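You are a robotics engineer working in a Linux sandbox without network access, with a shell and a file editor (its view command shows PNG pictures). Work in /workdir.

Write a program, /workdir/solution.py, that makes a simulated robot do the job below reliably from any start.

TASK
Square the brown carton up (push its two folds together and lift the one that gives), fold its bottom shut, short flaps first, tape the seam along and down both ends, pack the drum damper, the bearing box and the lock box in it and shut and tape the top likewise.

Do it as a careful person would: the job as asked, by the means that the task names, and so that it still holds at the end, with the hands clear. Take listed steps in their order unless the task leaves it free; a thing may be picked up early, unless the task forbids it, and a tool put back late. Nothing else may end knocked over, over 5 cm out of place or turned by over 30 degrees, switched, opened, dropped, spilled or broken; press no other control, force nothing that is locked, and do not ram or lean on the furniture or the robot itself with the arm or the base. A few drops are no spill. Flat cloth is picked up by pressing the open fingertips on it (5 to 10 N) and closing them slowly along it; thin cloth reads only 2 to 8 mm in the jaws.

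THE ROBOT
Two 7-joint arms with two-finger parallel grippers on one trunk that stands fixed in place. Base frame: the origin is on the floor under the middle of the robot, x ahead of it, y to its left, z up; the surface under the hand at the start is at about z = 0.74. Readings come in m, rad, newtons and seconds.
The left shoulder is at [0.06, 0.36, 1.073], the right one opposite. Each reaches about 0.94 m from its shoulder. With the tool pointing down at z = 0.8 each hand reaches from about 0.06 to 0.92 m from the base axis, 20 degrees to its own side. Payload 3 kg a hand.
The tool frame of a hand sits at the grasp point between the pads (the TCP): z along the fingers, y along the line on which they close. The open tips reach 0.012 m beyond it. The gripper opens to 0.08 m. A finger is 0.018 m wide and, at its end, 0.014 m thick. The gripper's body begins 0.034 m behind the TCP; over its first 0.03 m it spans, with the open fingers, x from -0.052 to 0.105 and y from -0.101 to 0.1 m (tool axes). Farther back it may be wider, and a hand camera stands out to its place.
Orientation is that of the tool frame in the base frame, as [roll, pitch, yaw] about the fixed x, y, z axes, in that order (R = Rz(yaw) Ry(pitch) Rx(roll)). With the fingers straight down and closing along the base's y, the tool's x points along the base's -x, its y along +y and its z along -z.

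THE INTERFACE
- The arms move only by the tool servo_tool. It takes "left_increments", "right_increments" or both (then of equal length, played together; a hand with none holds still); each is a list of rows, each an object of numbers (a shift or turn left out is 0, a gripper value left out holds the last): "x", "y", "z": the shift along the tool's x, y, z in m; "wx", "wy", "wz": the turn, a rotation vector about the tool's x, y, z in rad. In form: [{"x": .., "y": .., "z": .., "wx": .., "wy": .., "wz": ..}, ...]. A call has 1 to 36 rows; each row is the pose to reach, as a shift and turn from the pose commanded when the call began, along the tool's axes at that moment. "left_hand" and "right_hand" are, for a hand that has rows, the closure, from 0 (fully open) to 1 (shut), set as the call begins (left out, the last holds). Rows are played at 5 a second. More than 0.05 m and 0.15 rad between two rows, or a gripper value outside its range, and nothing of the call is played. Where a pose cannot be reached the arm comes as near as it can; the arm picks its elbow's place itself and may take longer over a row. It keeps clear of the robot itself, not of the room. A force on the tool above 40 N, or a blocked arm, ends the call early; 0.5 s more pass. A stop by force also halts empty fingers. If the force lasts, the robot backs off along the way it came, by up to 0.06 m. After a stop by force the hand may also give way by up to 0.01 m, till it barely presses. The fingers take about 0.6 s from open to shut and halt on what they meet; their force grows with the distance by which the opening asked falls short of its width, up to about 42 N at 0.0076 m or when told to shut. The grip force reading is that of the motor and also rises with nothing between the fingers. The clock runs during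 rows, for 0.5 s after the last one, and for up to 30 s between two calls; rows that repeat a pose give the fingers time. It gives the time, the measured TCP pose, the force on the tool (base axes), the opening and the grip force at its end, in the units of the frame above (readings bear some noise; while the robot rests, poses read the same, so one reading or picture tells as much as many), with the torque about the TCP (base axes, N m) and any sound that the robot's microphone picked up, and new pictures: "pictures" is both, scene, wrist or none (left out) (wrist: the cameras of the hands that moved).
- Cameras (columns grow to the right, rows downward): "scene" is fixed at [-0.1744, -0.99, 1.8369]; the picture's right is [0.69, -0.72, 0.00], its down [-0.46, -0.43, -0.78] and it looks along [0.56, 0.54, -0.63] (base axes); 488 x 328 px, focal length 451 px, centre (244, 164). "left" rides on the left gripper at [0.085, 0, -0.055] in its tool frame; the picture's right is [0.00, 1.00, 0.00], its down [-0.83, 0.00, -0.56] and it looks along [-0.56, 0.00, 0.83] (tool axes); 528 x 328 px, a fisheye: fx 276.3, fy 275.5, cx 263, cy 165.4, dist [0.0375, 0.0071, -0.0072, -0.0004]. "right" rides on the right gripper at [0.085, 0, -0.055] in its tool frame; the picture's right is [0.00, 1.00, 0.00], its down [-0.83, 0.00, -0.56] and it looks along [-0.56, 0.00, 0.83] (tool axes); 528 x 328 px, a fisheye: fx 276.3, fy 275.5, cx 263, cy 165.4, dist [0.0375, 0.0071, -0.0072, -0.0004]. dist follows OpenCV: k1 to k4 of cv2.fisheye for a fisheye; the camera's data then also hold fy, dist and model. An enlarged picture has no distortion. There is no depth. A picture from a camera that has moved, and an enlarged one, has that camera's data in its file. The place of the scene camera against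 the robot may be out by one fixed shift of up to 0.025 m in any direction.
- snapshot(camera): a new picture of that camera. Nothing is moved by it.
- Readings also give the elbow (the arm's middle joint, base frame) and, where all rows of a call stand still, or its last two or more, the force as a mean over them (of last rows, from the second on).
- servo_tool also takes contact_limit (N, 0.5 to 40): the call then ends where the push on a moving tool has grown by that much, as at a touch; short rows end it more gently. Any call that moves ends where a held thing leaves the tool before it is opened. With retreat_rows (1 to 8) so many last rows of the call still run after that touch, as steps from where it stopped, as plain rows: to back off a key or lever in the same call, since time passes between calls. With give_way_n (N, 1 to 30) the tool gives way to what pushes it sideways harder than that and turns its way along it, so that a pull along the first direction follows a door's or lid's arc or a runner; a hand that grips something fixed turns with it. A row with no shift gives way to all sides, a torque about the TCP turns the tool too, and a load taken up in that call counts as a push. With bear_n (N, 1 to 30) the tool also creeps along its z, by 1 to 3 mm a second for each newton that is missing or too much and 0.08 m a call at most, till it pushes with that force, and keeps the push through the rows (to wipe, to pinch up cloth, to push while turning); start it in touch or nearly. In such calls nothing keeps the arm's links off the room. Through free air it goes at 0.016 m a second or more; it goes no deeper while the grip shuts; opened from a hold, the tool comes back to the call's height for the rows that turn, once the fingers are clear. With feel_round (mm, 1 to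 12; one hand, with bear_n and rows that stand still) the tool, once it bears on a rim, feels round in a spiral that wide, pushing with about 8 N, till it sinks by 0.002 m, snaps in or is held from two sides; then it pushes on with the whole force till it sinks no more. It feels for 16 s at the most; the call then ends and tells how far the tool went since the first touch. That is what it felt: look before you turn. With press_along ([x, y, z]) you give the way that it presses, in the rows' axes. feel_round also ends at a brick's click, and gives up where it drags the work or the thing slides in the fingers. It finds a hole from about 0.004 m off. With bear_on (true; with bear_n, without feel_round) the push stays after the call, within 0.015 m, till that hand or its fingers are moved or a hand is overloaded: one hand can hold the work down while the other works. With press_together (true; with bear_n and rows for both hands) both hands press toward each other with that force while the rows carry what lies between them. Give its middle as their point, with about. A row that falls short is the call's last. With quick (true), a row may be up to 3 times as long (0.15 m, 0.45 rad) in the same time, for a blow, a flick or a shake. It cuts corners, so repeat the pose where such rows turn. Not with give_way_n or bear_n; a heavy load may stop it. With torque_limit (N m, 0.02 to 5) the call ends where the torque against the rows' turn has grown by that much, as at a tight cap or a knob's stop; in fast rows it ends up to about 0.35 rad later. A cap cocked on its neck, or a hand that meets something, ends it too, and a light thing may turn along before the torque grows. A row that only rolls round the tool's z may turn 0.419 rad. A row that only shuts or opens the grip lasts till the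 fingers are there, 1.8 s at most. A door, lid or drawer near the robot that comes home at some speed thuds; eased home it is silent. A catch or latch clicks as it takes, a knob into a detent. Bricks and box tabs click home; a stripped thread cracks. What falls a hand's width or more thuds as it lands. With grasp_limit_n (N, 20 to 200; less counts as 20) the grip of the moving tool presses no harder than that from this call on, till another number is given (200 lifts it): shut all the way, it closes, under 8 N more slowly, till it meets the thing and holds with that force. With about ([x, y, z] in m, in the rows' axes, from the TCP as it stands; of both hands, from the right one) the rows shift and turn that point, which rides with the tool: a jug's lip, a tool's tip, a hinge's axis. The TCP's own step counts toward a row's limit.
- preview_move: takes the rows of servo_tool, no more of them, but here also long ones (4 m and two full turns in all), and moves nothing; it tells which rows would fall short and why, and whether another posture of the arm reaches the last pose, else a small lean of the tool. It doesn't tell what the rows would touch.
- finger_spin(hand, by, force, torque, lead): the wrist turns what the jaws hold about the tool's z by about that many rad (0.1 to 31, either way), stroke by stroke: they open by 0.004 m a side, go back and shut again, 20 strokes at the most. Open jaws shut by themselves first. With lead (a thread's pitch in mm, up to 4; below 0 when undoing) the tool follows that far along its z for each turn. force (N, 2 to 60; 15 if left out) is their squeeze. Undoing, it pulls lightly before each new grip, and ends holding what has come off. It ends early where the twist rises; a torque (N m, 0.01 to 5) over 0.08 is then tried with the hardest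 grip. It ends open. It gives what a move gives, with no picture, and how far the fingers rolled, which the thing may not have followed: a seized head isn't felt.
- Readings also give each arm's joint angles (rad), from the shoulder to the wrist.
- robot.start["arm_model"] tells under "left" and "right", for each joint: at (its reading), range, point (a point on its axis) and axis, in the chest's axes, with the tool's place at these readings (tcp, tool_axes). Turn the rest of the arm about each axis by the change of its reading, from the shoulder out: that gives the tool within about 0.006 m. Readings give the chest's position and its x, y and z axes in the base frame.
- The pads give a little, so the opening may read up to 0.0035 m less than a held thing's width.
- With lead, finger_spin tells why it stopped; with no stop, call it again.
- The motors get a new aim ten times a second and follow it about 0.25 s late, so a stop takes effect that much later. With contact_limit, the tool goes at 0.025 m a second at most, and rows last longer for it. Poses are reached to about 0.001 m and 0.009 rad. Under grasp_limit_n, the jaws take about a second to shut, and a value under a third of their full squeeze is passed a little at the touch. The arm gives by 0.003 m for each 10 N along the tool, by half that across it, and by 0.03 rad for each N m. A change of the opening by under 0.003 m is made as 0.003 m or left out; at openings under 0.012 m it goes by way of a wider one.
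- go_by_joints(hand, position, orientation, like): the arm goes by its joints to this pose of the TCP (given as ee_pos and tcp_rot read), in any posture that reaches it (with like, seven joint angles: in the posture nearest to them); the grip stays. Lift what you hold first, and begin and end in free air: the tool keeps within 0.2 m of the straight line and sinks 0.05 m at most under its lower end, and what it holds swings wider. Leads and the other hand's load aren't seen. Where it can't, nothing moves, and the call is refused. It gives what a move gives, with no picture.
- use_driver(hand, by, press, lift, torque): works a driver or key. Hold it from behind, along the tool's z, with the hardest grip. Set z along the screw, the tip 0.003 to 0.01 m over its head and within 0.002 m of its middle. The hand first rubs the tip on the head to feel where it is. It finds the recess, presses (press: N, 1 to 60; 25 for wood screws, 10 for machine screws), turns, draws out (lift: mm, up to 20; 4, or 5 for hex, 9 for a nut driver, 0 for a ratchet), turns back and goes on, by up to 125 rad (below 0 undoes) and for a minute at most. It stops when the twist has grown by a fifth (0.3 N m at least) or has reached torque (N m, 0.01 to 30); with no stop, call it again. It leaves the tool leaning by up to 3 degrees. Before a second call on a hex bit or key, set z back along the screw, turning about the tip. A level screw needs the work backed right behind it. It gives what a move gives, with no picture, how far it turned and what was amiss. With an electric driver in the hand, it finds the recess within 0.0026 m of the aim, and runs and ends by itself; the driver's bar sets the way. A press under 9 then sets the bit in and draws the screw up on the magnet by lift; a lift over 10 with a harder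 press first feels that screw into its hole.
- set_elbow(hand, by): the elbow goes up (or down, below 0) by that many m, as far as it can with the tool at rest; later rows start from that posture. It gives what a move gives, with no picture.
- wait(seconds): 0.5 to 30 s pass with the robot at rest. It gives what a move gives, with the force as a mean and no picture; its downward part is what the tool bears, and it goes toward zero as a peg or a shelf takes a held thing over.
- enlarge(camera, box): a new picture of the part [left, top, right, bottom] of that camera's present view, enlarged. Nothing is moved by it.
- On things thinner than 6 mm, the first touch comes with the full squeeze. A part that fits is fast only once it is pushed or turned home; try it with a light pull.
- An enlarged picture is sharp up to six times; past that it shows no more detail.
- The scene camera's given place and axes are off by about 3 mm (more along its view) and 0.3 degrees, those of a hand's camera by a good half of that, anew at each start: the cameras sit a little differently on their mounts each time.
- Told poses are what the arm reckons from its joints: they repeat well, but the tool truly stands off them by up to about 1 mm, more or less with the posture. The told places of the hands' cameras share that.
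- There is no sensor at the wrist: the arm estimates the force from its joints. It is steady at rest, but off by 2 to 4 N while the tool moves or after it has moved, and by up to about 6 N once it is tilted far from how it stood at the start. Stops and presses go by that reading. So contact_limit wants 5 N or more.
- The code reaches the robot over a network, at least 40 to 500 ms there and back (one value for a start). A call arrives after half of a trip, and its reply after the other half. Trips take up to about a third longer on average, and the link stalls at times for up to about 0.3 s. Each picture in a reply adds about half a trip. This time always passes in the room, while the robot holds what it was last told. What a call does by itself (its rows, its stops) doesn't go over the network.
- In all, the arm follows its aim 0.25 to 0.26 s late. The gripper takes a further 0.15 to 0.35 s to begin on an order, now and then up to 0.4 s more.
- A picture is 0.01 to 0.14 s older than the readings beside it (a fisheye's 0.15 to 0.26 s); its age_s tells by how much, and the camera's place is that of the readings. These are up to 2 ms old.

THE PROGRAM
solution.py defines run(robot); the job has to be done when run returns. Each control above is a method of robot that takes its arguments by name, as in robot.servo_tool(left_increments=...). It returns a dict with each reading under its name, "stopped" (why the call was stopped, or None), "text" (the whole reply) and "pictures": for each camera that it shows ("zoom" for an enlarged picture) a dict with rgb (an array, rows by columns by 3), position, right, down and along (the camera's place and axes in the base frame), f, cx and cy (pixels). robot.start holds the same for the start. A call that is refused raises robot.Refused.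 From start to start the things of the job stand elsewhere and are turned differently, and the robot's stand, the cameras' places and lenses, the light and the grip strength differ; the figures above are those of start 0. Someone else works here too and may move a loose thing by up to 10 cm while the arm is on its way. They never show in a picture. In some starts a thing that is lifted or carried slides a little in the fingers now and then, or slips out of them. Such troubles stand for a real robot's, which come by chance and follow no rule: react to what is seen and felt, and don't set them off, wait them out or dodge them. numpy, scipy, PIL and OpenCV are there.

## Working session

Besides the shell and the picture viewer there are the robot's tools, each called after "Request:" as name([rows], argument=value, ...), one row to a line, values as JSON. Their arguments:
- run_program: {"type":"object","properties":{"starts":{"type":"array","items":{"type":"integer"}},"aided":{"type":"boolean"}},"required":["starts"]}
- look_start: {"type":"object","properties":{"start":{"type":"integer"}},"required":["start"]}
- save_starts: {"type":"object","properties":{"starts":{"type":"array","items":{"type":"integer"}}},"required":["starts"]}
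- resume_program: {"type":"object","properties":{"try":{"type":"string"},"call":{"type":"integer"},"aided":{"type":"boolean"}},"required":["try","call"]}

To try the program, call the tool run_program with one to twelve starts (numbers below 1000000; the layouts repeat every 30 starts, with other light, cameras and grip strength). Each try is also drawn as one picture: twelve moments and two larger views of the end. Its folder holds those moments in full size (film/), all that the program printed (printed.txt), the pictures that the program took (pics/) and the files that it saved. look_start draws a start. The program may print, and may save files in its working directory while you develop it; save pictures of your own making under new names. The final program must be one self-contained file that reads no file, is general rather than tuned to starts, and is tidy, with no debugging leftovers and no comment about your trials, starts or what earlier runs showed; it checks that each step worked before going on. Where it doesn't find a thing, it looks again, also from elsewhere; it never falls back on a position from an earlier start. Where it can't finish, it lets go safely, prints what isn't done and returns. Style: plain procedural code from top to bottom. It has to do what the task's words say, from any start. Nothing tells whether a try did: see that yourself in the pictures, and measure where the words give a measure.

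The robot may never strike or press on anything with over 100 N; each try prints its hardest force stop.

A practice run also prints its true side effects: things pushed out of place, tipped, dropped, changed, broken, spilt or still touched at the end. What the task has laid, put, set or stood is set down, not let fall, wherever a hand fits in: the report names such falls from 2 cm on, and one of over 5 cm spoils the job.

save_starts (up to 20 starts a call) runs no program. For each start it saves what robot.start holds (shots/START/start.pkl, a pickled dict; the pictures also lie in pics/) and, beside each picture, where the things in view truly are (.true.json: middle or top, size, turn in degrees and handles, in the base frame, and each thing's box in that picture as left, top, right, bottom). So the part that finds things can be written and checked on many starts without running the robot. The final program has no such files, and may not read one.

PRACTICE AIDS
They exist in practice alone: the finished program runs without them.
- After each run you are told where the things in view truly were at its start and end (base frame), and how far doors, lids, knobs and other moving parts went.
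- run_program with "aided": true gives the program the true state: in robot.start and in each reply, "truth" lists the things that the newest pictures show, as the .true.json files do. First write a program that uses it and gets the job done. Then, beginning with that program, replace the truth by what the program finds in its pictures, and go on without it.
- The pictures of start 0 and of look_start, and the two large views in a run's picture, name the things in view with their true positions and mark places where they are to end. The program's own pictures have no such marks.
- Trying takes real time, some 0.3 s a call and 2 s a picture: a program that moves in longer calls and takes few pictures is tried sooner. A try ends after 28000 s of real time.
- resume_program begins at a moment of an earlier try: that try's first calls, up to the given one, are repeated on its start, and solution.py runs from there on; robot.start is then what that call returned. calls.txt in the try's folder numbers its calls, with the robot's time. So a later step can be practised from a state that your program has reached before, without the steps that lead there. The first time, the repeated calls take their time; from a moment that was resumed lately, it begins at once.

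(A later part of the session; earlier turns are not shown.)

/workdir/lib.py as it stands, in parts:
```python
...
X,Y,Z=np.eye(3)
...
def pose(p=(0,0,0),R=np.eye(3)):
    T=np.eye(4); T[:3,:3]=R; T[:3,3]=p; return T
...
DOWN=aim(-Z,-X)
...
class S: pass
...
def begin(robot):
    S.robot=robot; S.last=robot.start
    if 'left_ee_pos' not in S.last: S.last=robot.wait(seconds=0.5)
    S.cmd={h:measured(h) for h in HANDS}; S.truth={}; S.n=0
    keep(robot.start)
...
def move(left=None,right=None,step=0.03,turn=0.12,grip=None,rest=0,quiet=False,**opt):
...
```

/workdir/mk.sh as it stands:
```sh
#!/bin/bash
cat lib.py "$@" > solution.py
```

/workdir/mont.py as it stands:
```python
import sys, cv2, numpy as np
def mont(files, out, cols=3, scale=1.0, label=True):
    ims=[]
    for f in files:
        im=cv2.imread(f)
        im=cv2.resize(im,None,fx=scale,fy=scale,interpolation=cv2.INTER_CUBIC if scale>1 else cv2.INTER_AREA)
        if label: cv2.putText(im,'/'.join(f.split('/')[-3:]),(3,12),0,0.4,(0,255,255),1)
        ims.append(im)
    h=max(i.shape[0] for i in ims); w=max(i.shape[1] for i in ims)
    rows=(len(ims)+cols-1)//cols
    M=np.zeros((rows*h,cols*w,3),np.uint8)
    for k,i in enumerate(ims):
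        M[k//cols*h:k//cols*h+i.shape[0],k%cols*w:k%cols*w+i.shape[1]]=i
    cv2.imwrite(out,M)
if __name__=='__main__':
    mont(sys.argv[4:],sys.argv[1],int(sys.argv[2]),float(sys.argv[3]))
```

```bash
cd /workdir
ls runs/030_start3/pics | grep png | tr '\n' ' '; python3 mont.py v/a.png 2 1.3 $(ls runs/030_start3/pics/*.png | tail -6 | head -4); head -12 runs/030_start3/printed.txt | cut -c1-200
```

```text
182_scene.png 183_scene.png 188_scene.png 189_left.png 189_scene.png 193_scene.png 194_scene.png 195_scene.png 196_left.png 196_scene.png 197_left.png 197_scene.png    C [0.69, -0.1222, 0.7923] x [-1.0, -0.015, -0.001] z [-0.001, 0.002, 1.0] err 0.0019 bb=90 bw=92 fb=90 ft=1 lw=88 rb=90 rw=88
t398.4 r [0.5498, -0.4504, 1.0503] F[2.1, 2.5, -1.3] w0.0559  
t402.0 l [0.6204, 0.1501, 1.0305] F[1.1, -1.1, -2.8] w0.0561  
   q left [0.215, 0.19, 0.152, 1.932, -0.035, 1.023, 0.382] [0.194, 0.318, 1.368]
   q right [-0.134, -0.124, -0.047, 2.269, -0.005, 0.997, -0.176] [0.1019, -0.37, 1.3968]
t405.7 l [0.762, 0.0623, 0.7551] F[0.0, -0.4, -3.6] w0.0561  
t408.2 l [0.762, 0.0625, 0.7554] F[0.0, -0.2, -3.3] w0.0251  
t413.1 l [0.6701, -0.1217, 0.8968] F[-1.7, -2.3, -1.7] w0.0251  
    drum damper [0.705, -0.122, 0.895] yaw 0.0 tilt 0 [0.881, 0.909]
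    bearing box [0.716, 0.176, 0.752] yaw -51.0 tilt 0 [0.74, 0.764]
    lock box [0.905, 0.147, 0.759] yaw -16.0 tilt 0 [0.74, 0.778]
   C [0.69, -0.1222, 0.7923] x [-1.0, -0.015, -0.001] z [-0.001, 0.002, 1.0] err 0.0019 bb=90 bw=92 fb=90 ft=1 lw=88 rb=90 rw=88
```

View /workdir/v/a.png

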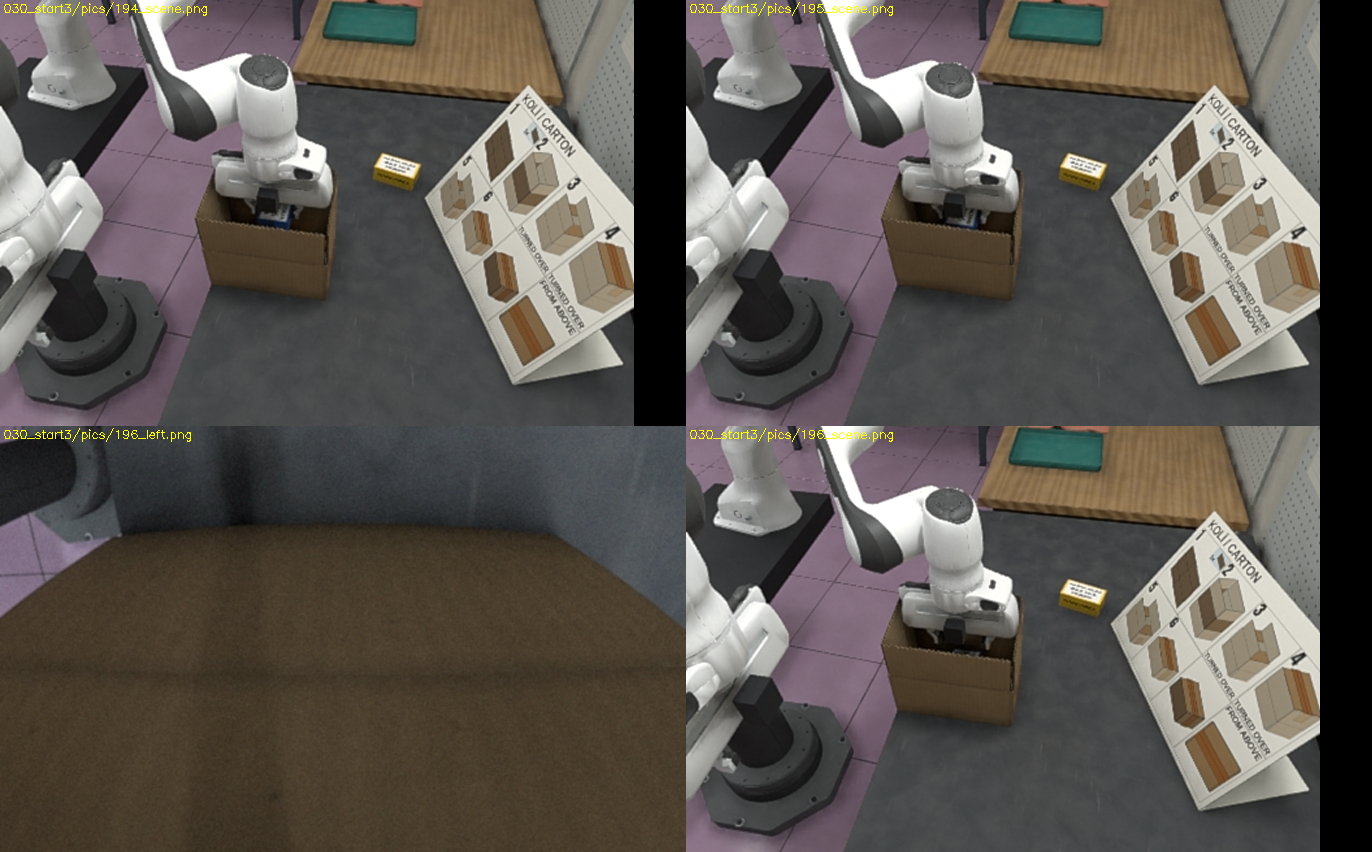

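```bash
cd /workdir
cat > e15.py <<'E'
def run(robot):
    begin(robot)
    move(left=pose([0.55,0.20,1.10],DOWN),right=pose([0.55,-0.36,1.10],DOWN),rest=2,pictures='both',quiet=True)
    json.dump(S.truth,open('truth.json','w'))
E
./mk.sh e15.py
```

```text
(no output)
```

Request:
run_program(starts=[0,1,2,4,5,6,7,8,9,10,11,12], aided=true)

```text
start 0: the program ran to its end; ended at 2 s after 1 calls; force stops 0; side effects: none; picture: runs/031_start0/film.png
truly, at the start (base frame, m): brown carton middle [0.751, -0.132, 0.742], turned -108.0 degrees; drum damper middle [0.657, 0.073, 0.753], turned 12.0 degrees; brown carton inside top [0.709, -0.118, 0.818], turned -108.0 degrees; bearing box middle [0.701, 0.171, 0.752], turned -73.0 degrees; lock box middle [0.859, 0.174, 0.759], turned 8.0 degrees; brown carton back bottom flap middle [0.62, -0.247, 0.751], turned to 0.0 degrees (shut 90.0, open 0.0); brown carton back wall middle [0.704, -0.274, 0.751], turned to 178.0 degrees (shut 90.0, open 0.0); brown carton front bottom flap middle [0.666, -0.104, 0.742], turned to 0.0 degrees (shut 90.0, open 0.0); brown carton back top flap middle [0.789, -0.302, 0.751], turned to 0.0 degrees (shut 90.0, open 0.0); brown carton left bottom flap middle [0.68, -0.077, 0.748], turned to 0.0 degrees (shut 90.0, open 0.0); brown carton left wall middle [0.76, -0.103, 0.748], turned to 2.0 degrees (shut 90.0, open 0.0); brown carton front top flap middle [0.835, -0.16, 0.742], turned to 0.0 degrees (shut 90.0, open 0.0)
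truly, at the end (base frame, m): drum damper middle [0.657, 0.073, 0.753], turned 12.0 degrees; brown carton inside top [0.709, -0.118, 0.818], turned -108.0 degrees; bearing box middle [0.701, 0.171, 0.752], turned -73.0 degrees; lock box middle [0.859, 0.174, 0.759], turned 8.0 degrees; brown carton back bottom flap middle [0.62, -0.247, 0.751], turned to 0.0 degrees (shut 90.0, open 0.0); brown carton back wall middle [0.704, -0.274, 0.751], turned to 178.0 degrees (shut 90.0, open 0.0); brown carton back top flap middle [0.789, -0.302, 0.751], turned to 0.0 degrees (shut 90.0, open 0.0)
truly, parts that move: brown carton back bottom flap turns from 90 (shut) to 0 (open) degrees: 0 at the start, 0 to 0 on the way, 0 at the end; brown carton back wall turns from 90 (shut) to 0 (open) degrees: 178 at the start, 178 to 178 on the way, 178 at the end; brown carton front bottom flap turns from 90 (shut) to 0 (open) degrees: 0 at the start, 0 to 0 on the way, 0 at the end; brown carton back top flap turns from 90 (shut) to 0 (open) degrees: 0 at the start, 0 to 0 on the way, 0 at the end; brown carton left bottom flap turns from 90 (shut) to 0 (open) degrees: 0 at the start, 0 to 0 on the way, 0 at the end; brown carton left wall turns from 90 (shut) to 0 (open) degrees: 2 at the start, 2 to 2 on the way, 2 at the end; brown carton front top flap turns from 90 (shut) to 0 (open) degrees: 0 at the start, 0 to 0 on the way, 0 at the end

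start 1: the program ran to its end; ended at 3 s after 1 calls; force stops 0; side effects: none; picture: runs/031_start1/film.png
truly, at the start (base frame, m): brown carton middle [0.74, -0.182, 0.742], turned -121.0 degrees; drum damper middle [0.715, 0.014, 0.753], turned -8.0 degrees; brown carton inside top [0.702, -0.159, 0.818], turned -121.0 degrees; bearing box middle [0.693, 0.201, 0.752], turned -69.0 degrees; lock box middle [0.84, 0.207, 0.759], turned -35.0 degrees; brown carton back bottom flap middle [0.587, -0.265, 0.751], turned to 0.0 degrees (shut 90.0, open 0.0); brown carton right bottom flap middle [0.575, -0.293, 0.744], turned to -0.0 degrees (shut 90.0, open 0.0); brown carton back wall middle [0.663, -0.311, 0.751], turned to 178.0 degrees (shut 90.0, open 0.0); brown carton right wall middle [0.648, -0.337, 0.744], turned to 2.0 degrees (shut 90.0, open 0.0); brown carton front bottom flap middle [0.664, -0.137, 0.742], turned to 0.0 degrees (shut 90.0, open 0.0); brown carton left bottom flap middle [0.683, -0.113, 0.748], turned to 0.0 degrees (shut 90.0, open 0.0); brown carton back top flap middle [0.74, -0.356, 0.751], turned to 0.0 degrees (shut 90.0, open 0.0); brown carton left wall middle [0.756, -0.156, 0.748], turned to 2.0 degrees (shut 90.0, open 0.0); brown carton right top flap middle [0.721, -0.38, 0.744], turned to -0.0 degrees (shut 90.0, open 0.0); brown carton front top flap middle [0.816, -0.228, 0.742], turned to 0.0 degrees (shut 90.0, open 0.0); brown carton left top flap middle [0.828, -0.2, 0.748], turned to 0.0 degrees (shut 90.0, open 0.0)
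truly, at the end (base frame, m): drum damper middle [0.715, 0.014, 0.753], turned -8.0 degrees; brown carton inside top [0.702, -0.159, 0.818], turned -121.0 degrees; bearing box middle [0.693, 0.201, 0.752], turned -69.0 degrees; lock box middle [0.84, 0.207, 0.759], turned -35.0 degrees; brown carton right bottom flap middle [0.575, -0.293, 0.744], turned to -0.0 degrees (shut 90.0, open 0.0); brown carton back bottom flap middle [0.587, -0.265, 0.751], turned to 0.0 degrees (shut 90.0, open 0.0); brown carton right wall middle [0.648, -0.337, 0.744], turned to 2.0 degrees (shut 90.0, open 0.0); brown carton back wall middle [0.663, -0.311, 0.751], turned to 178.0 degrees (shut 90.0, open 0.0); brown carton right top flap middle [0.721, -0.38, 0.744], turned to -0.0 degrees (shut 90.0, open 0.0); brown carton back top flap middle [0.74, -0.356, 0.751], turned to 0.0 degrees (shut 90.0, open 0.0); red tape gun middle [0.752, -0.517, 0.769], turned -8.0 degrees; brown carton front bottom flap middle [0.664, -0.137, 0.742], turned to 0.0 degrees (shut 90.0, open 0.0)
truly, parts that move: brown carton back bottom flap turns from 90 (shut) to 0 (open) degrees: 0 at the start, 0 to 0 on the way, 0 at the end; brown carton right bottom flap turns from 90 (shut) to 0 (open) degrees: -0 at the start, -0 to -0 on the way, -0 at the end; brown carton back wall turns from 90 (shut) to 0 (open) degrees: 178 at the start, 178 to 178 on the way, 178 at the end; brown carton right wall turns from 90 (shut) to 0 (open) degrees: 2 at the start, 2 to 2 on the way, 2 at the end; brown carton front bottom flap turns from 90 (shut) to 0 (open) degrees: 0 at the start, 0 to 0 on the way, 0 at the end; brown carton left bottom flap turns from 90 (shut) to 0 (open) degrees: 0 at the start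, 0 to 0 on the way, 0 at the end; brown carton back top flap turns from 90 (shut) to 0 (open) degrees: 0 at the start, 0 to 0 on the way, 0 at the end; brown carton left wall turns from 90 (shut) to 0 (open) degrees: 2 at the start, 2 to 2 on the way, 2 at the end

start 2: the program ran to its end; ended at 4 s after 1 calls; force stops 0; side effects: none; picture: runs/031_start2/film.png
truly, at the start (base frame, m): brown carton middle [0.671, -0.129, 0.742], turned -80.0 degrees; drum damper middle [0.714, 0.029, 0.753], turned 2.0 degrees; brown carton inside top [0.627, -0.137, 0.818], turned -80.0 degrees; bearing box middle [0.663, 0.214, 0.752], turned -69.0 degrees; lock box middle [0.836, 0.125, 0.759], turned -9.0 degrees; brown carton back bottom flap middle [0.61, -0.293, 0.751], turned to 0.0 degrees (shut 90.0, open 0.0); brown carton right bottom flap middle [0.62, -0.322, 0.744], turned to -0.0 degrees (shut 90.0, open 0.0); brown carton back wall middle [0.698, -0.277, 0.751], turned to 178.0 degrees (shut 90.0, open 0.0); brown carton right wall middle [0.703, -0.307, 0.744], turned to 2.0 degrees (shut 90.0, open 0.0); brown carton front bottom flap middle [0.583, -0.145, 0.742], turned to 0.0 degrees (shut 90.0, open 0.0); brown carton left bottom flap middle [0.582, -0.115, 0.748], turned to 0.0 degrees (shut 90.0, open 0.0); brown carton back top flap middle [0.785, -0.261, 0.751], turned to 0.0 degrees (shut 90.0, open 0.0); brown carton right top flap middle [0.787, -0.291, 0.744], turned to -0.0 degrees (shut 90.0, open 0.0); brown carton left wall middle [0.665, -0.1, 0.748], turned to 2.0 degrees (shut 90.0, open 0.0); brown carton front top flap middle [0.758, -0.113, 0.742], turned to 0.0 degrees (shut 90.0, open 0.0); brown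 carton left top flap middle [0.749, -0.084, 0.748], turned to 0.0 degrees (shut 90.0, open 0.0)
truly, at the end (base frame, m): brown carton middle [0.671, -0.129, 0.742], turned -80.0 degrees; drum damper middle [0.714, 0.029, 0.753], turned 2.0 degrees; brown carton inside top [0.627, -0.137, 0.818], turned -80.0 degrees; bearing box middle [0.663, 0.214, 0.752], turned -69.0 degrees; lock box middle [0.836, 0.125, 0.759], turned -9.0 degrees; brown carton back bottom flap middle [0.61, -0.293, 0.751], turned to 0.0 degrees (shut 90.0, open 0.0); brown carton right bottom flap middle [0.62, -0.322, 0.744], turned to -0.0 degrees (shut 90.0, open 0.0); brown carton back wall middle [0.698, -0.277, 0.751], turned to 178.0 degrees (shut 90.0, open 0.0); brown carton right wall middle [0.703, -0.307, 0.744], turned to 2.0 degrees (shut 90.0, open 0.0); brown carton front bottom flap middle [0.583, -0.145, 0.742], turned to 0.0 degrees (shut 90.0, open 0.0); brown carton left bottom flap middle [0.582, -0.115, 0.748], turned to 0.0 degrees (shut 90.0, open 0.0); brown carton back top flap middle [0.785, -0.261, 0.751], turned to 0.0 degrees (shut 90.0, open 0.0); brown carton right top flap middle [0.787, -0.291, 0.744], turned to -0.0 degrees (shut 90.0, open 0.0)
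truly, parts that move: brown carton back bottom flap turns from 90 (shut) to 0 (open) degrees: 0 at the start, 0 to 0 on the way, 0 at the end; brown carton right bottom flap turns from 90 (shut) to 0 (open) degrees: -0 at the start, -0 to -0 on the way, -0 at the end; brown carton back wall turns from 90 (shut) to 0 (open) degrees: 178 at the start, 178 to 178 on the way, 178 at the end; brown carton right wall turns from 90 (shut) to 0 (open) degrees: 2 at the start, 2 to 2 on the way, 2 at the end; brown carton front bottom flap turns from 90 (shut) to 0 (open) degrees: 0 at the start, 0 to 0 on the way, 0 at the end; brown carton left bottom flap turns from 90 (shut) to 0 (open) degrees: 0 at the start, 0 to 0 on the way, 0 at the end; brown carton back top flap turns from 90 (shut) to 0 (open) degrees: 0 at the start, 0 to 0 on the way, 0 at the end; brown carton right top flap turns from 90 (shut) to 0 (open) degrees: -0 at the start, -0 to -0 on the way, -0 at the end

start 4: the program ran to its end; ended at 2 s after 1 calls; force stops 0; side effects: none; picture: runs/031_start4/film.png
truly, at the start (base frame, m): brown carton middle [0.695, -0.17, 0.742], turned -105.0 degrees; drum damper middle [0.747, 0.044, 0.753], turned -24.0 degrees; brown carton inside top [0.652, -0.158, 0.818], turned -105.0 degrees; bearing box middle [0.67, 0.167, 0.752], turned -118.0 degrees; lock box middle [0.835, 0.206, 0.759], turned -10.0 degrees; brown carton back wall middle [0.658, -0.315, 0.751], turned to 178.0 degrees (shut 90.0, open 0.0); brown carton back bottom flap middle [0.572, -0.292, 0.751], turned to 0.0 degrees (shut 90.0, open 0.0); brown carton back top flap middle [0.744, -0.337, 0.751], turned to 0.0 degrees (shut 90.0, open 0.0); brown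 carton front bottom flap middle [0.609, -0.147, 0.742], turned to 0.0 degrees (shut 90.0, open 0.0); brown carton left wall middle [0.703, -0.14, 0.748], turned to 2.0 degrees (shut 90.0, open 0.0); brown carton left bottom flap middle [0.621, -0.119, 0.748], turned to 0.0 degrees (shut 90.0, open 0.0); brown carton front top flap middle [0.781, -0.192, 0.742], turned to 0.0 degrees (shut 90.0, open 0.0); brown carton left top flap middle [0.785, -0.162, 0.748], turned to 0.0 degrees (shut 90.0, open 0.0); red tape gun middle [0.785, -0.529, 0.769], turned -2.0 degrees; leaflet middle [0.999, -0.075, 0.873], turned -98.0 degrees
truly, at the end (base frame, m): brown carton middle [0.695, -0.17, 0.742], turned -105.0 degrees; drum damper middle [0.747, 0.044, 0.753], turned -24.0 degrees; brown carton inside top [0.652, -0.158, 0.818], turned -105.0 degrees; bearing box middle [0.67, 0.167, 0.752], turned -118.0 degrees; lock box middle [0.835, 0.206, 0.759], turned -10.0 degrees; brown carton back bottom flap middle [0.572, -0.292, 0.751], turned to 0.0 degrees (shut 90.0, open 0.0); brown carton back wall middle [0.658, -0.315, 0.751], turned to 178.0 degrees (shut 90.0, open 0.0); brown carton back top flap middle [0.744, -0.337, 0.751], turned to 0.0 degrees (shut 90.0, open 0.0); brown carton front bottom flap middle [0.609, -0.147, 0.742], turned to 0.0 degrees (shut 90.0, open 0.0); brown carton left bottom flap middle [0.621, -0.119, 0.748], turned to 0.0 degrees (shut 90.0, open 0.0); brown carton left wall middle [0.703, -0.14, 0.748], turned to 2.0 degrees (shut 90.0, open 0.0)
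truly, parts that move: brown carton back wall turns from 90 (shut) to 0 (open) degrees: 178 at the start, 178 to 178 on the way, 178 at the end; brown carton back bottom flap turns from 90 (shut) to 0 (open) degrees: 0 at the start, 0 to 0 on the way, 0 at the end; brown carton back top flap turns from 90 (shut) to 0 (open) degrees: 0 at the start, 0 to 0 on the way, 0 at the end; brown carton front bottom flap turns from 90 (shut) to 0 (open) degrees: 0 at the start, 0 to 0 on the way, 0 at the end; brown carton left wall turns from 90 (shut) to 0 (open) degrees: 2 at the start, 2 to 2 on the way, 2 at the end; brown carton left bottom flap turns from 90 (shut) to 0 (open) degrees: 0 at the start, 0 to 0 on the way, 0 at the end; brown carton front top flap turns from 90 (shut) to 0 (open) degrees: 0 at the start, 0 to 0 on the way, 0 at the end; brown carton left top flap turns from 90 (shut) to 0 (open) degrees: 0 at the start, 0 to 0 on the way, 0 at the end

start 5: the program ran to its end; ended at 2 s after 1 calls; force stops 0; side effects: none; picture: runs/031_start5/film.png
truly, at the start (base frame, m): brown carton middle [0.701, -0.161, 0.742], turned -85.0 degrees; drum damper middle [0.727, 0.02, 0.753], turned -15.0 degrees; brown carton inside top [0.656, -0.165, 0.818], turned -85.0 degrees; bearing box middle [0.594, 0.164, 0.752], turned -100.0 degrees; lock box middle [0.716, 0.246, 0.759], turned 17.0 degrees; brown carton back bottom flap middle [0.625, -0.318, 0.751], turned to 0.0 degrees (shut 90.0, open 0.0); brown carton front bottom flap middle [0.612, -0.169, 0.742], turned to 0.0 degrees (shut 90.0, open 0.0); brown carton left bottom flap middle [0.614, -0.139, 0.748], turned to 0.0 degrees (shut 90.0, open 0.0); brown carton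 back wall middle [0.714, -0.311, 0.751], turned to 178.0 degrees (shut 90.0, open 0.0); brown carton left wall middle [0.698, -0.131, 0.748], turned to 2.0 degrees (shut 90.0, open 0.0); brown carton back top flap middle [0.802, -0.303, 0.751], turned to 0.0 degrees (shut 90.0, open 0.0); brown carton left top flap middle [0.783, -0.124, 0.748], turned to 0.0 degrees (shut 90.0, open 0.0); brown carton front top flap middle [0.789, -0.154, 0.742], turned to 0.0 degrees (shut 90.0, open 0.0)
truly, at the end (base frame, m): brown carton middle [0.701, -0.161, 0.742], turned -85.0 degrees; drum damper middle [0.727, 0.02, 0.753], turned -15.0 degrees; brown carton inside top [0.656, -0.165, 0.818], turned -85.0 degrees; bearing box middle [0.594, 0.164, 0.752], turned -100.0 degrees; lock box middle [0.716, 0.246, 0.759], turned 17.0 degrees; brown carton back bottom flap middle [0.625, -0.318, 0.751], turned to 0.0 degrees (shut 90.0, open 0.0); brown carton back wall middle [0.714, -0.311, 0.751], turned to 178.0 degrees (shut 90.0, open 0.0); brown carton front bottom flap middle [0.612, -0.169, 0.742], turned to 0.0 degrees (shut 90.0, open 0.0); brown carton left bottom flap middle [0.614, -0.139, 0.748], turned to 0.0 degrees (shut 90.0, open 0.0); red tape gun middle [0.769, -0.51, 0.769], turned 25.0 degrees; brown carton back top flap middle [0.802, -0.303, 0.751], turned to 0.0 degrees (shut 90.0, open 0.0); brown carton left wall middle [0.698, -0.131, 0.748], turned to 2.0 degrees (shut 90.0, open 0.0)
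truly, parts that move: brown carton back bottom flap turns from 90 (shut) to 0 (open) degrees: 0 at the start, 0 to 0 on the way, 0 at the end; brown carton front bottom flap turns from 90 (shut) to 0 (open) degrees: 0 at the start, 0 to 0 on the way, 0 at the end; brown carton left bottom flap turns from 90 (shut) to 0 (open) degrees: 0 at the start, 0 to 0 on the way, 0 at the end; brown carton back wall turns from 90 (shut) to 0 (open) degrees: 178 at the start, 178 to 178 on the way, 178 at the end; brown carton left wall turns from 90 (shut) to 0 (open) degrees: 2 at the start, 2 to 2 on the way, 2 at the end; brown carton back top flap turns from 90 (shut) to 0 (open) degrees: 0 at the start, 0 to 0 on the way, 0 at the end; brown carton left top flap turns from 90 (shut) to 0 (open) degrees: 0 at the start, 0 to 0 on the way, 0 at the end; brown carton front top flap turns from 90 (shut) to 0 (open) degrees: 0 at the start, 0 to 0 on the way, 0 at the end

start 6: the program ran to its end; ended at 2 s after 1 calls; force stops 0; side effects: none; picture: runs/031_start6/film.png
truly, at the start (base frame, m): brown carton middle [0.692, -0.172, 0.742], turned -63.0 degrees; drum damper middle [0.761, 0.059, 0.753], turned -41.0 degrees; brown carton inside top [0.653, -0.192, 0.818], turned -63.0 degrees; bearing box middle [0.61, 0.147, 0.752], turned -84.0 degrees; lock box middle [0.791, 0.185, 0.759], turned -11.0 degrees; brown carton back bottom flap middle [0.68, -0.346, 0.751], turned to 0.0 degrees (shut 90.0, open 0.0); brown carton front bottom flap middle [0.613, -0.212, 0.742], turned to 0.0 degrees (shut 90.0, open 0.0); brown carton back wall middle [0.759, -0.306, 0.751], turned to 178.0 degrees (shut 90.0, open 0.0); brown carton left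 bottom flap middle [0.603, -0.183, 0.748], turned to 0.0 degrees (shut 90.0, open 0.0); red tape gun middle [0.762, -0.5, 0.769], turned 6.0 degrees; brown carton left wall middle [0.679, -0.145, 0.748], turned to 2.0 degrees (shut 90.0, open 0.0); brown carton back top flap middle [0.839, -0.267, 0.751], turned to 0.0 degrees (shut 90.0, open 0.0); brown carton front top flap middle [0.772, -0.133, 0.742], turned to 0.0 degrees (shut 90.0, open 0.0); brown carton left top flap middle [0.755, -0.107, 0.748], turned to 0.0 degrees (shut 90.0, open 0.0)
truly, at the end (base frame, m): brown carton middle [0.692, -0.172, 0.742], turned -63.0 degrees; drum damper middle [0.761, 0.059, 0.753], turned -41.0 degrees; brown carton inside top [0.653, -0.192, 0.818], turned -63.0 degrees; bearing box middle [0.61, 0.147, 0.752], turned -84.0 degrees; lock box middle [0.791, 0.185, 0.759], turned -11.0 degrees; brown carton back bottom flap middle [0.68, -0.346, 0.751], turned to 0.0 degrees (shut 90.0, open 0.0); brown carton front bottom flap middle [0.613, -0.212, 0.742], turned to 0.0 degrees (shut 90.0, open 0.0); brown carton left bottom flap middle [0.603, -0.183, 0.748], turned to 0.0 degrees (shut 90.0, open 0.0); brown carton back wall middle [0.759, -0.306, 0.751], turned to 178.0 degrees (shut 90.0, open 0.0); red tape gun middle [0.762, -0.5, 0.769], turned 6.0 degrees; brown carton left wall middle [0.679, -0.145, 0.748], turned to 2.0 degrees (shut 90.0, open 0.0)
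truly, parts that move: brown carton back bottom flap turns from 90 (shut) to 0 (open) degrees: 0 at the start, 0 to 0 on the way, 0 at the end; brown carton front bottom flap turns from 90 (shut) to 0 (open) degrees: 0 at the start, 0 to 0 on the way, 0 at the end; brown carton back wall turns from 90 (shut) to 0 (open) degrees: 178 at the start, 178 to 178 on the way, 178 at the end; brown carton left bottom flap turns from 90 (shut) to 0 (open) degrees: 0 at the start, 0 to 0 on the way, 0 at the end; brown carton left wall turns from 90 (shut) to 0 (open) degrees: 2 at the start, 2 to 2 on the way, 2 at the end; brown carton back top flap turns from 90 (shut) to 0 (open) degrees: 0 at the start, 0 to 0 on the way, 0 at the end; brown carton front top flap turns from 90 (shut) to 0 (open) degrees: 0 at the start, 0 to 0 on the way, 0 at the end; brown carton left top flap turns from 90 (shut) to 0 (open) degrees: 0 at the start, 0 to 0 on the way, 0 at the end

start 7: the program ran to its end; ended at 2 s after 1 calls; force stops 0; side effects: none; picture: runs/031_start7/film.png
truly, at the start (base frame, m): drum damper middle [0.707, 0.069, 0.753], turned -24.0 degrees; brown carton inside top [0.657, -0.159, 0.818], turned -110.0 degrees; bearing box middle [0.623, 0.184, 0.752], turned -77.0 degrees; lock box middle [0.796, 0.163, 0.759], turned -8.0 degrees; brown carton back bottom flap middle [0.565, -0.285, 0.751], turned to 0.0 degrees (shut 90.0, open 0.0); brown carton right bottom flap middle [0.558, -0.315, 0.744], turned to -0.0 degrees (shut 90.0, open 0.0); brown carton front bottom flap middle [0.616, -0.144, 0.742], turned to 0.0 degrees (shut 90.0, open 0.0); brown carton back wall middle [0.648, -0.315, 0.751], turned to 178.0 degrees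 (shut 90.0, open 0.0); brown carton left bottom flap middle [0.63, -0.117, 0.748], turned to 0.0 degrees (shut 90.0, open 0.0); brown carton right wall middle [0.638, -0.344, 0.744], turned to 2.0 degrees (shut 90.0, open 0.0); brown carton left wall middle [0.71, -0.146, 0.748], turned to 2.0 degrees (shut 90.0, open 0.0); brown carton back top flap middle [0.732, -0.346, 0.751], turned to 0.0 degrees (shut 90.0, open 0.0); brown carton right top flap middle [0.718, -0.373, 0.744], turned to -0.0 degrees (shut 90.0, open 0.0); brown carton front top flap middle [0.783, -0.205, 0.742], turned to 0.0 degrees (shut 90.0, open 0.0); brown carton left top flap middle [0.789, -0.175, 0.748], turned to 0.0 degrees (shut 90.0, open 0.0)
truly, at the end (base frame, m): brown carton middle [0.699, -0.175, 0.742], turned -110.0 degrees; drum damper middle [0.707, 0.069, 0.753], turned -24.0 degrees; brown carton inside top [0.657, -0.159, 0.818], turned -110.0 degrees; bearing box middle [0.623, 0.184, 0.752], turned -77.0 degrees; lock box middle [0.796, 0.163, 0.759], turned -8.0 degrees; brown carton back bottom flap middle [0.565, -0.285, 0.751], turned to 0.0 degrees (shut 90.0, open 0.0); brown carton right bottom flap middle [0.558, -0.315, 0.744], turned to -0.0 degrees (shut 90.0, open 0.0); brown carton back wall middle [0.648, -0.315, 0.751], turned to 178.0 degrees (shut 90.0, open 0.0); brown carton right wall middle [0.638, -0.344, 0.744], turned to 2.0 degrees (shut 90.0, open 0.0); brown carton right top flap middle [0.718, -0.373, 0.744], turned to -0.0 degrees (shut 90.0, open 0.0); brown carton back top flap middle [0.732, -0.346, 0.751], turned to 0.0 degrees (shut 90.0, open 0.0); brown carton front bottom flap middle [0.616, -0.144, 0.742], turned to 0.0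 degrees (shut 90.0, open 0.0); brown carton left bottom flap middle [0.63, -0.117, 0.748], turned to 0.0 degrees (shut 90.0, open 0.0); brown carton left wall middle [0.71, -0.146, 0.748], turned to 2.0 degrees (shut 90.0, open 0.0)
truly, parts that move: brown carton back bottom flap turns from 90 (shut) to 0 (open) degrees: 0 at the start, 0 to 0 on the way, 0 at the end; brown carton right bottom flap turns from 90 (shut) to 0 (open) degrees: -0 at the start, -0 to -0 on the way, -0 at the end; brown carton front bottom flap turns from 90 (shut) to 0 (open) degrees: 0 at the start, 0 to 0 on the way, 0 at the end; brown carton back wall turns from 90 (shut) to 0 (open) degrees: 178 at the start, 178 to 178 on the way, 178 at the end; brown carton left bottom flap turns from 90 (shut) to 0 (open) degrees: 0 at the start, 0 to 0 on the way, 0 at the end; brown carton right wall turns from 90 (shut) to 0 (open) degrees: 2 at the start, 2 to 2 on the way, 2 at the end; brown carton left wall turns from 90 (shut) to 0 (open) degrees: 2 at the start, 2 to 2 on the way, 2 at the end; brown carton back top flap turns from 90 (shut) to 0 (open) degrees: 0 at the start, 0 to 0 on the way, 0 at the end

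start 8: the program ran to its end; ended at 2 s after 1 calls; force stops 0; side effects: none; picture: runs/031_start8/film.png
truly, at the start (base frame, m): brown carton middle [0.707, -0.172, 0.742], turned -88.0 degrees; drum damper middle [0.737, 0.04, 0.753], turned -4.0 degrees; brown carton inside top [0.663, -0.173, 0.818], turned -88.0 degrees; bearing box middle [0.603, 0.171, 0.752], turned -49.0 degrees; lock box middle [0.724, 0.192, 0.759], turned -20.0 degrees; brown carton back bottom flap middle [0.623, -0.325, 0.751], turned to 0.0 degrees (shut 90.0, open 0.0); brown carton front bottom flap middle [0.618, -0.175, 0.742], turned to 0.0 degrees (shut 90.0, open 0.0); brown carton left bottom flap middle [0.622, -0.145, 0.748], turned to 0.0 degrees (shut 90.0, open 0.0); brown carton right bottom flap middle [0.628, -0.355, 0.744], turned to -0.0 degrees (shut 90.0, open 0.0); brown carton back wall middle [0.712, -0.322, 0.751], turned to 178.0 degrees (shut 90.0, open 0.0); brown carton left wall middle [0.706, -0.142, 0.748], turned to 2.0 degrees (shut 90.0, open 0.0); brown carton right wall middle [0.713, -0.352, 0.744], turned to 2.0 degrees (shut 90.0, open 0.0); brown carton back top flap middle [0.8, -0.319, 0.751], turned to 0.0 degrees (shut 90.0, open 0.0); brown carton front top flap middle [0.796, -0.17, 0.742], turned to 0.0 degrees (shut 90.0, open 0.0); brown carton left top flap middle [0.791, -0.14, 0.748], turned to 0.0 degrees (shut 90.0, open 0.0); brown carton right top flap middle [0.797, -0.35, 0.744], turned to -0.0 degrees (shut 90.0, open 0.0)
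truly, at the end (base frame, m): brown carton middle [0.707, -0.172, 0.742], turned -88.0 degrees; drum damper middle [0.737, 0.04, 0.753], turned -4.0 degrees; brown carton inside top [0.663, -0.173, 0.818], turned -88.0 degrees; bearing box middle [0.603, 0.171, 0.752], turned -49.0 degrees; lock box middle [0.724, 0.192, 0.759], turned -20.0 degrees; brown carton back bottom flap middle [0.623, -0.325, 0.751], turned to 0.0 degrees (shut 90.0, open 0.0); brown carton right bottom flap middle [0.628, -0.355, 0.744], turned to -0.0 degrees (shut 90.0, open 0.0); brown carton back wall middle [0.712, -0.322, 0.751], turned to 178.0 degrees (shut 90.0, open 0.0); brown carton right wall middle [0.713, -0.352, 0.744], turned to 2.0 degrees (shut 90.0, open 0.0); brown carton front bottom flap middle [0.618, -0.175, 0.742], turned to 0.0 degrees (shut 90.0, open 0.0); brown carton left bottom flap middle [0.622, -0.145, 0.748], turned to 0.0 degrees (shut 90.0, open 0.0); brown carton back top flap middle [0.8, -0.319, 0.751], turned to 0.0 degrees (shut 90.0, open 0.0); brown carton right top flap middle [0.797, -0.35, 0.744], turned to -0.0 degrees (shut 90.0, open 0.0); brown carton left wall middle [0.706, -0.142, 0.748], turned to 2.0 degrees (shut 90.0, open 0.0)
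truly, parts that move: brown carton back bottom flap turns from 90 (shut) to 0 (open) degrees: 0 at the start, 0 to 0 on the way, 0 at the end; brown carton front bottom flap turns from 90 (shut) to 0 (open) degrees: 0 at the start, 0 to 0 on the way, 0 at the end; brown carton left bottom flap turns from 90 (shut) to 0 (open) degrees: 0 at the start, 0 to 0 on the way, 0 at the end; brown carton right bottom flap turns from 90 (shut) to 0 (open) degrees: -0 at the start, -0 to -0 on the way, -0 at the end; brown carton back wall turns from 90 (shut) to 0 (open) degrees: 178 at the start, 178 to 178 on the way, 178 at the end; brown carton left wall turns from 90 (shut) to 0 (open) degrees: 2 at the start, 2 to 2 on the way, 2 at the end; brown carton right wall turns from 90 (shut) to 0 (open) degrees: 2 at the start, 2 to 2 on the way, 2 at the end; brown carton back top flap turns from 90 (shut) to 0 (open) degrees: 0 at the start, 0 to 0 on the way, 0 at the end

start 9: the program ran to its end; ended at 2 s after 1 calls; force stops 0; side effects: none; picture: runs/031_start9/film.png
truly, at the start (base frame, m): brown carton middle [0.706, -0.126, 0.742], turned -93.0 degrees; drum damper middle [0.781, 0.052, 0.753], turned 9.0 degrees; brown carton inside top [0.661, -0.124, 0.818], turned -93.0 degrees; bearing box middle [0.628, 0.182, 0.752], turned -91.0 degrees; lock box middle [0.726, 0.237, 0.759], turned -10.0 degrees; brown carton back bottom flap middle [0.61, -0.272, 0.751], turned to 0.0 degrees (shut 90.0, open 0.0); brown carton front bottom flap middle [0.617, -0.122, 0.742], turned to 0.0 degrees (shut 90.0, open 0.0); brown carton back wall middle [0.699, -0.276, 0.751], turned to 178.0 degrees (shut 90.0, open 0.0); brown carton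 left bottom flap middle [0.622, -0.092, 0.748], turned to 0.0 degrees (shut 90.0, open 0.0); brown carton left wall middle [0.707, -0.096, 0.748], turned to 2.0 degrees (shut 90.0, open 0.0); brown carton back top flap middle [0.788, -0.28, 0.751], turned to 0.0 degrees (shut 90.0, open 0.0); brown carton front top flap middle [0.794, -0.13, 0.742], turned to 0.0 degrees (shut 90.0, open 0.0); brown carton left top flap middle [0.792, -0.1, 0.748], turned to 0.0 degrees (shut 90.0, open 0.0)
truly, at the end (base frame, m): brown carton middle [0.706, -0.126, 0.742], turned -93.0 degrees; drum damper middle [0.781, 0.052, 0.753], turned 9.0 degrees; brown carton inside top [0.661, -0.124, 0.818], turned -93.0 degrees; bearing box middle [0.628, 0.182, 0.752], turned -91.0 degrees; lock box middle [0.726, 0.237, 0.759], turned -10.0 degrees; brown carton back bottom flap middle [0.61, -0.272, 0.751], turned to 0.0 degrees (shut 90.0, open 0.0); brown carton back wall middle [0.699, -0.276, 0.751], turned to 178.0 degrees (shut 90.0, open 0.0); brown carton back top flap middle [0.788, -0.28, 0.751], turned to 0.0 degrees (shut 90.0, open 0.0); brown carton front bottom flap middle [0.617, -0.122, 0.742], turned to 0.0 degrees (shut 90.0, open 0.0); brown carton left bottom flap middle [0.622, -0.092, 0.748], turned to 0.0 degrees (shut 90.0, open 0.0)
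truly, parts that move: brown carton back bottom flap turns from 90 (shut) to 0 (open) degrees: 0 at the start, 0 to 0 on the way, 0 at the end; brown carton front bottom flap turns from 90 (shut) to 0 (open) degrees: 0 at the start, 0 to 0 on the way, 0 at the end; brown carton back wall turns from 90 (shut) to 0 (open) degrees: 178 at the start, 178 to 178 on the way, 178 at the end; brown carton left bottom flap turns from 90 (shut) to 0 (open) degrees: 0 at the start, 0 to 0 on the way, 0 at the end; brown carton left wall turns from 90 (shut) to 0 (open) degrees: 2 at the start, 2 to 2 on the way, 2 at the end; brown carton back top flap turns from 90 (shut) to 0 (open) degrees: 0 at the start, 0 to 0 on the way, 0 at the end; brown carton front top flap turns from 90 (shut) to 0 (open) degrees: 0 at the start, 0 to 0 on the way, 0 at the end; brown carton left top flap turns from 90 (shut) to 0 (open) degrees: 0 at the start, 0 to 0 on the way, 0 at the end

start 10: the program ran to its end; ended at 3 s after 1 calls; force stops 0; side effects: none; picture: runs/031_start10/film.png
truly, at the start (base frame, m): brown carton middle [0.722, -0.096, 0.742], turned -112.0 degrees; drum damper middle [0.742, 0.062, 0.753], turned -6.0 degrees; brown carton inside top [0.68, -0.079, 0.818], turned -112.0 degrees; bearing box middle [0.603, 0.097, 0.752], turned -89.0 degrees; lock box middle [0.688, 0.233, 0.759], turned -33.0 degrees; brown carton back bottom flap middle [0.582, -0.201, 0.751], turned to 0.0 degrees (shut 90.0, open 0.0); brown carton right bottom flap middle [0.575, -0.231, 0.744], turned to -0.0 degrees (shut 90.0, open 0.0); brown carton back wall middle [0.665, -0.235, 0.751], turned to 178.0 degrees (shut 90.0, open 0.0); brown carton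 front bottom flap middle [0.639, -0.063, 0.742], turned to 0.0 degrees (shut 90.0, open 0.0); brown carton left bottom flap middle [0.655, -0.036, 0.748], turned to 0.0 degrees (shut 90.0, open 0.0); brown carton left wall middle [0.733, -0.069, 0.748], turned to 2.0 degrees (shut 90.0, open 0.0); brown carton back top flap middle [0.747, -0.269, 0.751], turned to 0.0 degrees (shut 90.0, open 0.0); brown carton front top flap middle [0.804, -0.13, 0.742], turned to 0.0 degrees (shut 90.0, open 0.0); brown carton left top flap middle [0.812, -0.101, 0.748], turned to 0.0 degrees (shut 90.0, open 0.0)
truly, at the end (base frame, m): drum damper middle [0.742, 0.062, 0.753], turned -6.0 degrees; brown carton inside top [0.68, -0.079, 0.818], turned -112.0 degrees; bearing box middle [0.603, 0.097, 0.752], turned -89.0 degrees; lock box middle [0.688, 0.233, 0.759], turned -33.0 degrees; brown carton back bottom flap middle [0.582, -0.201, 0.751], turned to 0.0 degrees (shut 90.0, open 0.0); brown carton back wall middle [0.665, -0.235, 0.751], turned to 178.0 degrees (shut 90.0, open 0.0); brown carton back top flap middle [0.747, -0.269, 0.751], turned to 0.0 degrees (shut 90.0, open 0.0); red tape gun middle [0.731, -0.561, 0.769], turned 17.0 degrees; brown carton left bottom flap middle [0.655, -0.036, 0.748], turned to 0.0 degrees (shut 90.0, open 0.0)
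truly, parts that move: brown carton back bottom flap turns from 90 (shut) to 0 (open) degrees: 0 at the start, 0 to 0 on the way, 0 at the end; brown carton right bottom flap turns from 90 (shut) to 0 (open) degrees: -0 at the start, -0 to -0 on the way, -0 at the end; brown carton back wall turns from 90 (shut) to 0 (open) degrees: 178 at the start, 178 to 178 on the way, 178 at the end; brown carton front bottom flap turns from 90 (shut) to 0 (open) degrees: 0 at the start, 0 to 0 on the way, 0 at the end; brown carton left bottom flap turns from 90 (shut) to 0 (open) degrees: 0 at the start, 0 to 0 on the way, 0 at the end; brown carton left wall turns from 90 (shut) to 0 (open) degrees: 2 at the start, 2 to 2 on the way, 2 at the end; brown carton back top flap turns from 90 (shut) to 0 (open) degrees: 0 at the start, 0 to 0 on the way, 0 at the end; brown carton front top flap turns from 90 (shut) to 0 (open) degrees: 0 at the start, 0 to 0 on the way, 0 at the end

start 11: the program ran to its end; ended at 2 s after 1 calls; force stops 0; side effects: none; picture: runs/031_start11/film.png
truly, at the start (base frame, m): brown carton middle [0.717, -0.159, 0.742], turned -111.0 degrees; drum damper middle [0.785, 0.017, 0.753], turned -6.0 degrees; brown carton inside top [0.675, -0.143, 0.818], turned -111.0 degrees; bearing box middle [0.704, 0.188, 0.752], turned -74.0 degrees; lock box middle [0.861, 0.111, 0.759], turned -16.0 degrees; brown carton back bottom flap middle [0.581, -0.268, 0.751], turned to 0.0 degrees (shut 90.0, open 0.0); brown carton right bottom flap middle [0.574, -0.298, 0.744], turned to -0.0 degrees (shut 90.0, open 0.0); brown carton back wall middle [0.664, -0.299, 0.751], turned to 178.0 degrees (shut 90.0, open 0.0);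 brown carton right wall middle [0.654, -0.328, 0.744], turned to 2.0 degrees (shut 90.0, open 0.0); brown carton front bottom flap middle [0.634, -0.128, 0.742], turned to 0.0 degrees (shut 90.0, open 0.0); brown carton back top flap middle [0.747, -0.331, 0.751], turned to 0.0 degrees (shut 90.0, open 0.0); brown carton right top flap middle [0.733, -0.357, 0.744], turned to -0.0 degrees (shut 90.0, open 0.0); brown carton left bottom flap middle [0.648, -0.101, 0.748], turned to 0.0 degrees (shut 90.0, open 0.0); brown carton left wall middle [0.728, -0.131, 0.748], turned to 2.0 degrees (shut 90.0, open 0.0); brown carton front top flap middle [0.8, -0.19, 0.742], turned to 0.0 degrees (shut 90.0, open 0.0); brown carton left top flap middle [0.807, -0.161, 0.748], turned to 0.0 degrees (shut 90.0, open 0.0)
truly, at the end (base frame, m): brown carton middle [0.717, -0.159, 0.742], turned -111.0 degrees; drum damper middle [0.785, 0.017, 0.753], turned -6.0 degrees; brown carton inside top [0.675, -0.143, 0.818], turned -111.0 degrees; bearing box middle [0.704, 0.188, 0.752], turned -74.0 degrees; lock box middle [0.861, 0.111, 0.759], turned -16.0 degrees; brown carton right bottom flap middle [0.574, -0.298, 0.744], turned to -0.0 degrees (shut 90.0, open 0.0); brown carton back bottom flap middle [0.581, -0.268, 0.751], turned to 0.0 degrees (shut 90.0, open 0.0); brown carton right wall middle [0.654, -0.328, 0.744], turned to 2.0 degrees (shut 90.0, open 0.0); brown carton back wall middle [0.664, -0.299, 0.751], turned to 178.0 degrees (shut 90.0, open 0.0); brown carton right top flap middle [0.733, -0.357, 0.744], turned to -0.0 degrees (shut 90.0, open 0.0); brown carton back top flap middle [0.747, -0.331, 0.751], turned to 0.0 degrees (shut 90.0, open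 0.0); brown carton front bottom flap middle [0.634, -0.128, 0.742], turned to 0.0 degrees (shut 90.0, open 0.0); brown carton left bottom flap middle [0.648, -0.101, 0.748], turned to 0.0 degrees (shut 90.0, open 0.0)
truly, parts that move: brown carton back bottom flap turns from 90 (shut) to 0 (open) degrees: 0 at the start, 0 to 0 on the way, 0 at the end; brown carton right bottom flap turns from 90 (shut) to 0 (open) degrees: -0 at the start, -0 to -0 on the way, -0 at the end; brown carton back wall turns from 90 (shut) to 0 (open) degrees: 178 at the start, 178 to 178 on the way, 178 at the end; brown carton right wall turns from 90 (shut) to 0 (open) degrees: 2 at the start, 2 to 2 on the way, 2 at the end; brown carton front bottom flap turns from 90 (shut) to 0 (open) degrees: 0 at the start, 0 to 0 on the way, 0 at the end; brown carton back top flap turns from 90 (shut) to 0 (open) degrees: 0 at the start, 0 to 0 on the way, 0 at the end; brown carton right top flap turns from 90 (shut) to 0 (open) degrees: -0 at the start, -0 to -0 on the way, -0 at the end; brown carton left bottom flap turns from 90 (shut) to 0 (open) degrees: 0 at the start, 0 to 0 on the way, 0 at the end

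start 12: the program ran to its end; ended at 2 s after 1 calls; force stops 0; side effects: none; picture: runs/031_start12/film.png
truly, at the start (base frame, m): brown carton middle [0.734, -0.173, 0.742], turned -83.0 degrees; drum damper middle [0.674, 0.031, 0.753], turned 7.0 degrees; brown carton inside top [0.69, -0.178, 0.818], turned -83.0 degrees; bearing box middle [0.631, 0.163, 0.752], turned -90.0 degrees; lock box middle [0.899, 0.088, 0.759], turned -24.0 degrees; brown carton back bottom flap middle [0.663, -0.332, 0.751], turned to 0.0 degrees (shut 90.0, open 0.0); brown carton front bottom flap middle [0.646, -0.183, 0.742], turned to 0.0 degrees (shut 90.0, open 0.0); brown carton left bottom flap middle [0.646, -0.153, 0.748], turned to 0.0 degrees (shut 90.0, open 0.0); brown carton right bottom flap middle [0.67, -0.362, 0.744], turned to -0.0 degrees (shut 90.0, open 0.0); brown carton back wall middle [0.751, -0.322, 0.751], turned to 178.0 degrees (shut 90.0, open 0.0); brown carton left wall middle [0.731, -0.143, 0.748], turned to 2.0 degrees (shut 90.0, open 0.0); brown carton back top flap middle [0.84, -0.312, 0.751], turned to 0.0 degrees (shut 90.0, open 0.0); brown carton left top flap middle [0.815, -0.133, 0.748], turned to 0.0 degrees (shut 90.0, open 0.0); brown carton front top flap middle [0.822, -0.163, 0.742], turned to 0.0 degrees (shut 90.0, open 0.0); brown carton right top flap middle [0.839, -0.342, 0.744], turned to -0.0 degrees (shut 90.0, open 0.0)
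truly, at the end (base frame, m): brown carton middle [0.734, -0.173, 0.742], turned -83.0 degrees; drum damper middle [0.674, 0.031, 0.753], turned 7.0 degrees; brown carton inside top [0.69, -0.178, 0.818], turned -83.0 degrees; bearing box middle [0.631, 0.163, 0.752], turned -90.0 degrees; lock box middle [0.899, 0.088, 0.759], turned -24.0 degrees; brown carton back bottom flap middle [0.663, -0.332, 0.751], turned to 0.0 degrees (shut 90.0, open 0.0); brown carton back wall middle [0.751, -0.322, 0.751], turned to 178.0 degrees (shut 90.0, open 0.0); brown carton front bottom flap middle [0.646, -0.183, 0.742], turned to 0.0 degrees (shut 90.0, open 0.0); brown carton left bottom flap middle [0.646, -0.153, 0.748], turned to 0.0 degrees (shut 90.0, open 0.0)
truly, parts that move: brown carton back bottom flap turns from 90 (shut) to 0 (open) degrees: 0 at the start, 0 to 0 on the way, 0 at the end; brown carton front bottom flap turns from 90 (shut) to 0 (open) degrees: 0 at the start, 0 to 0 on the way, 0 at the end; brown carton left bottom flap turns from 90 (shut) to 0 (open) degrees: 0 at the start, 0 to 0 on the way, 0 at the end; brown carton right bottom flap turns from 90 (shut) to 0 (open) degrees: -0 at the start, -0 to -0 on the way, -0 at the end; brown carton back wall turns from 90 (shut) to 0 (open) degrees: 178 at the start, 178 to 178 on the way, 178 at the end; brown carton left wall turns from 90 (shut) to 0 (open) degrees: 2 at the start, 2 to 2 on the way, 2 at the end; brown carton back top flap turns from 90 (shut) to 0 (open) degrees: 0 at the start, 0 to 0 on the way, 0 at the end; brown carton left top flap turns from 90 (shut) to 0 (open) degrees: 0 at the start, 0 to 0 on the way, 0 at the end
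```

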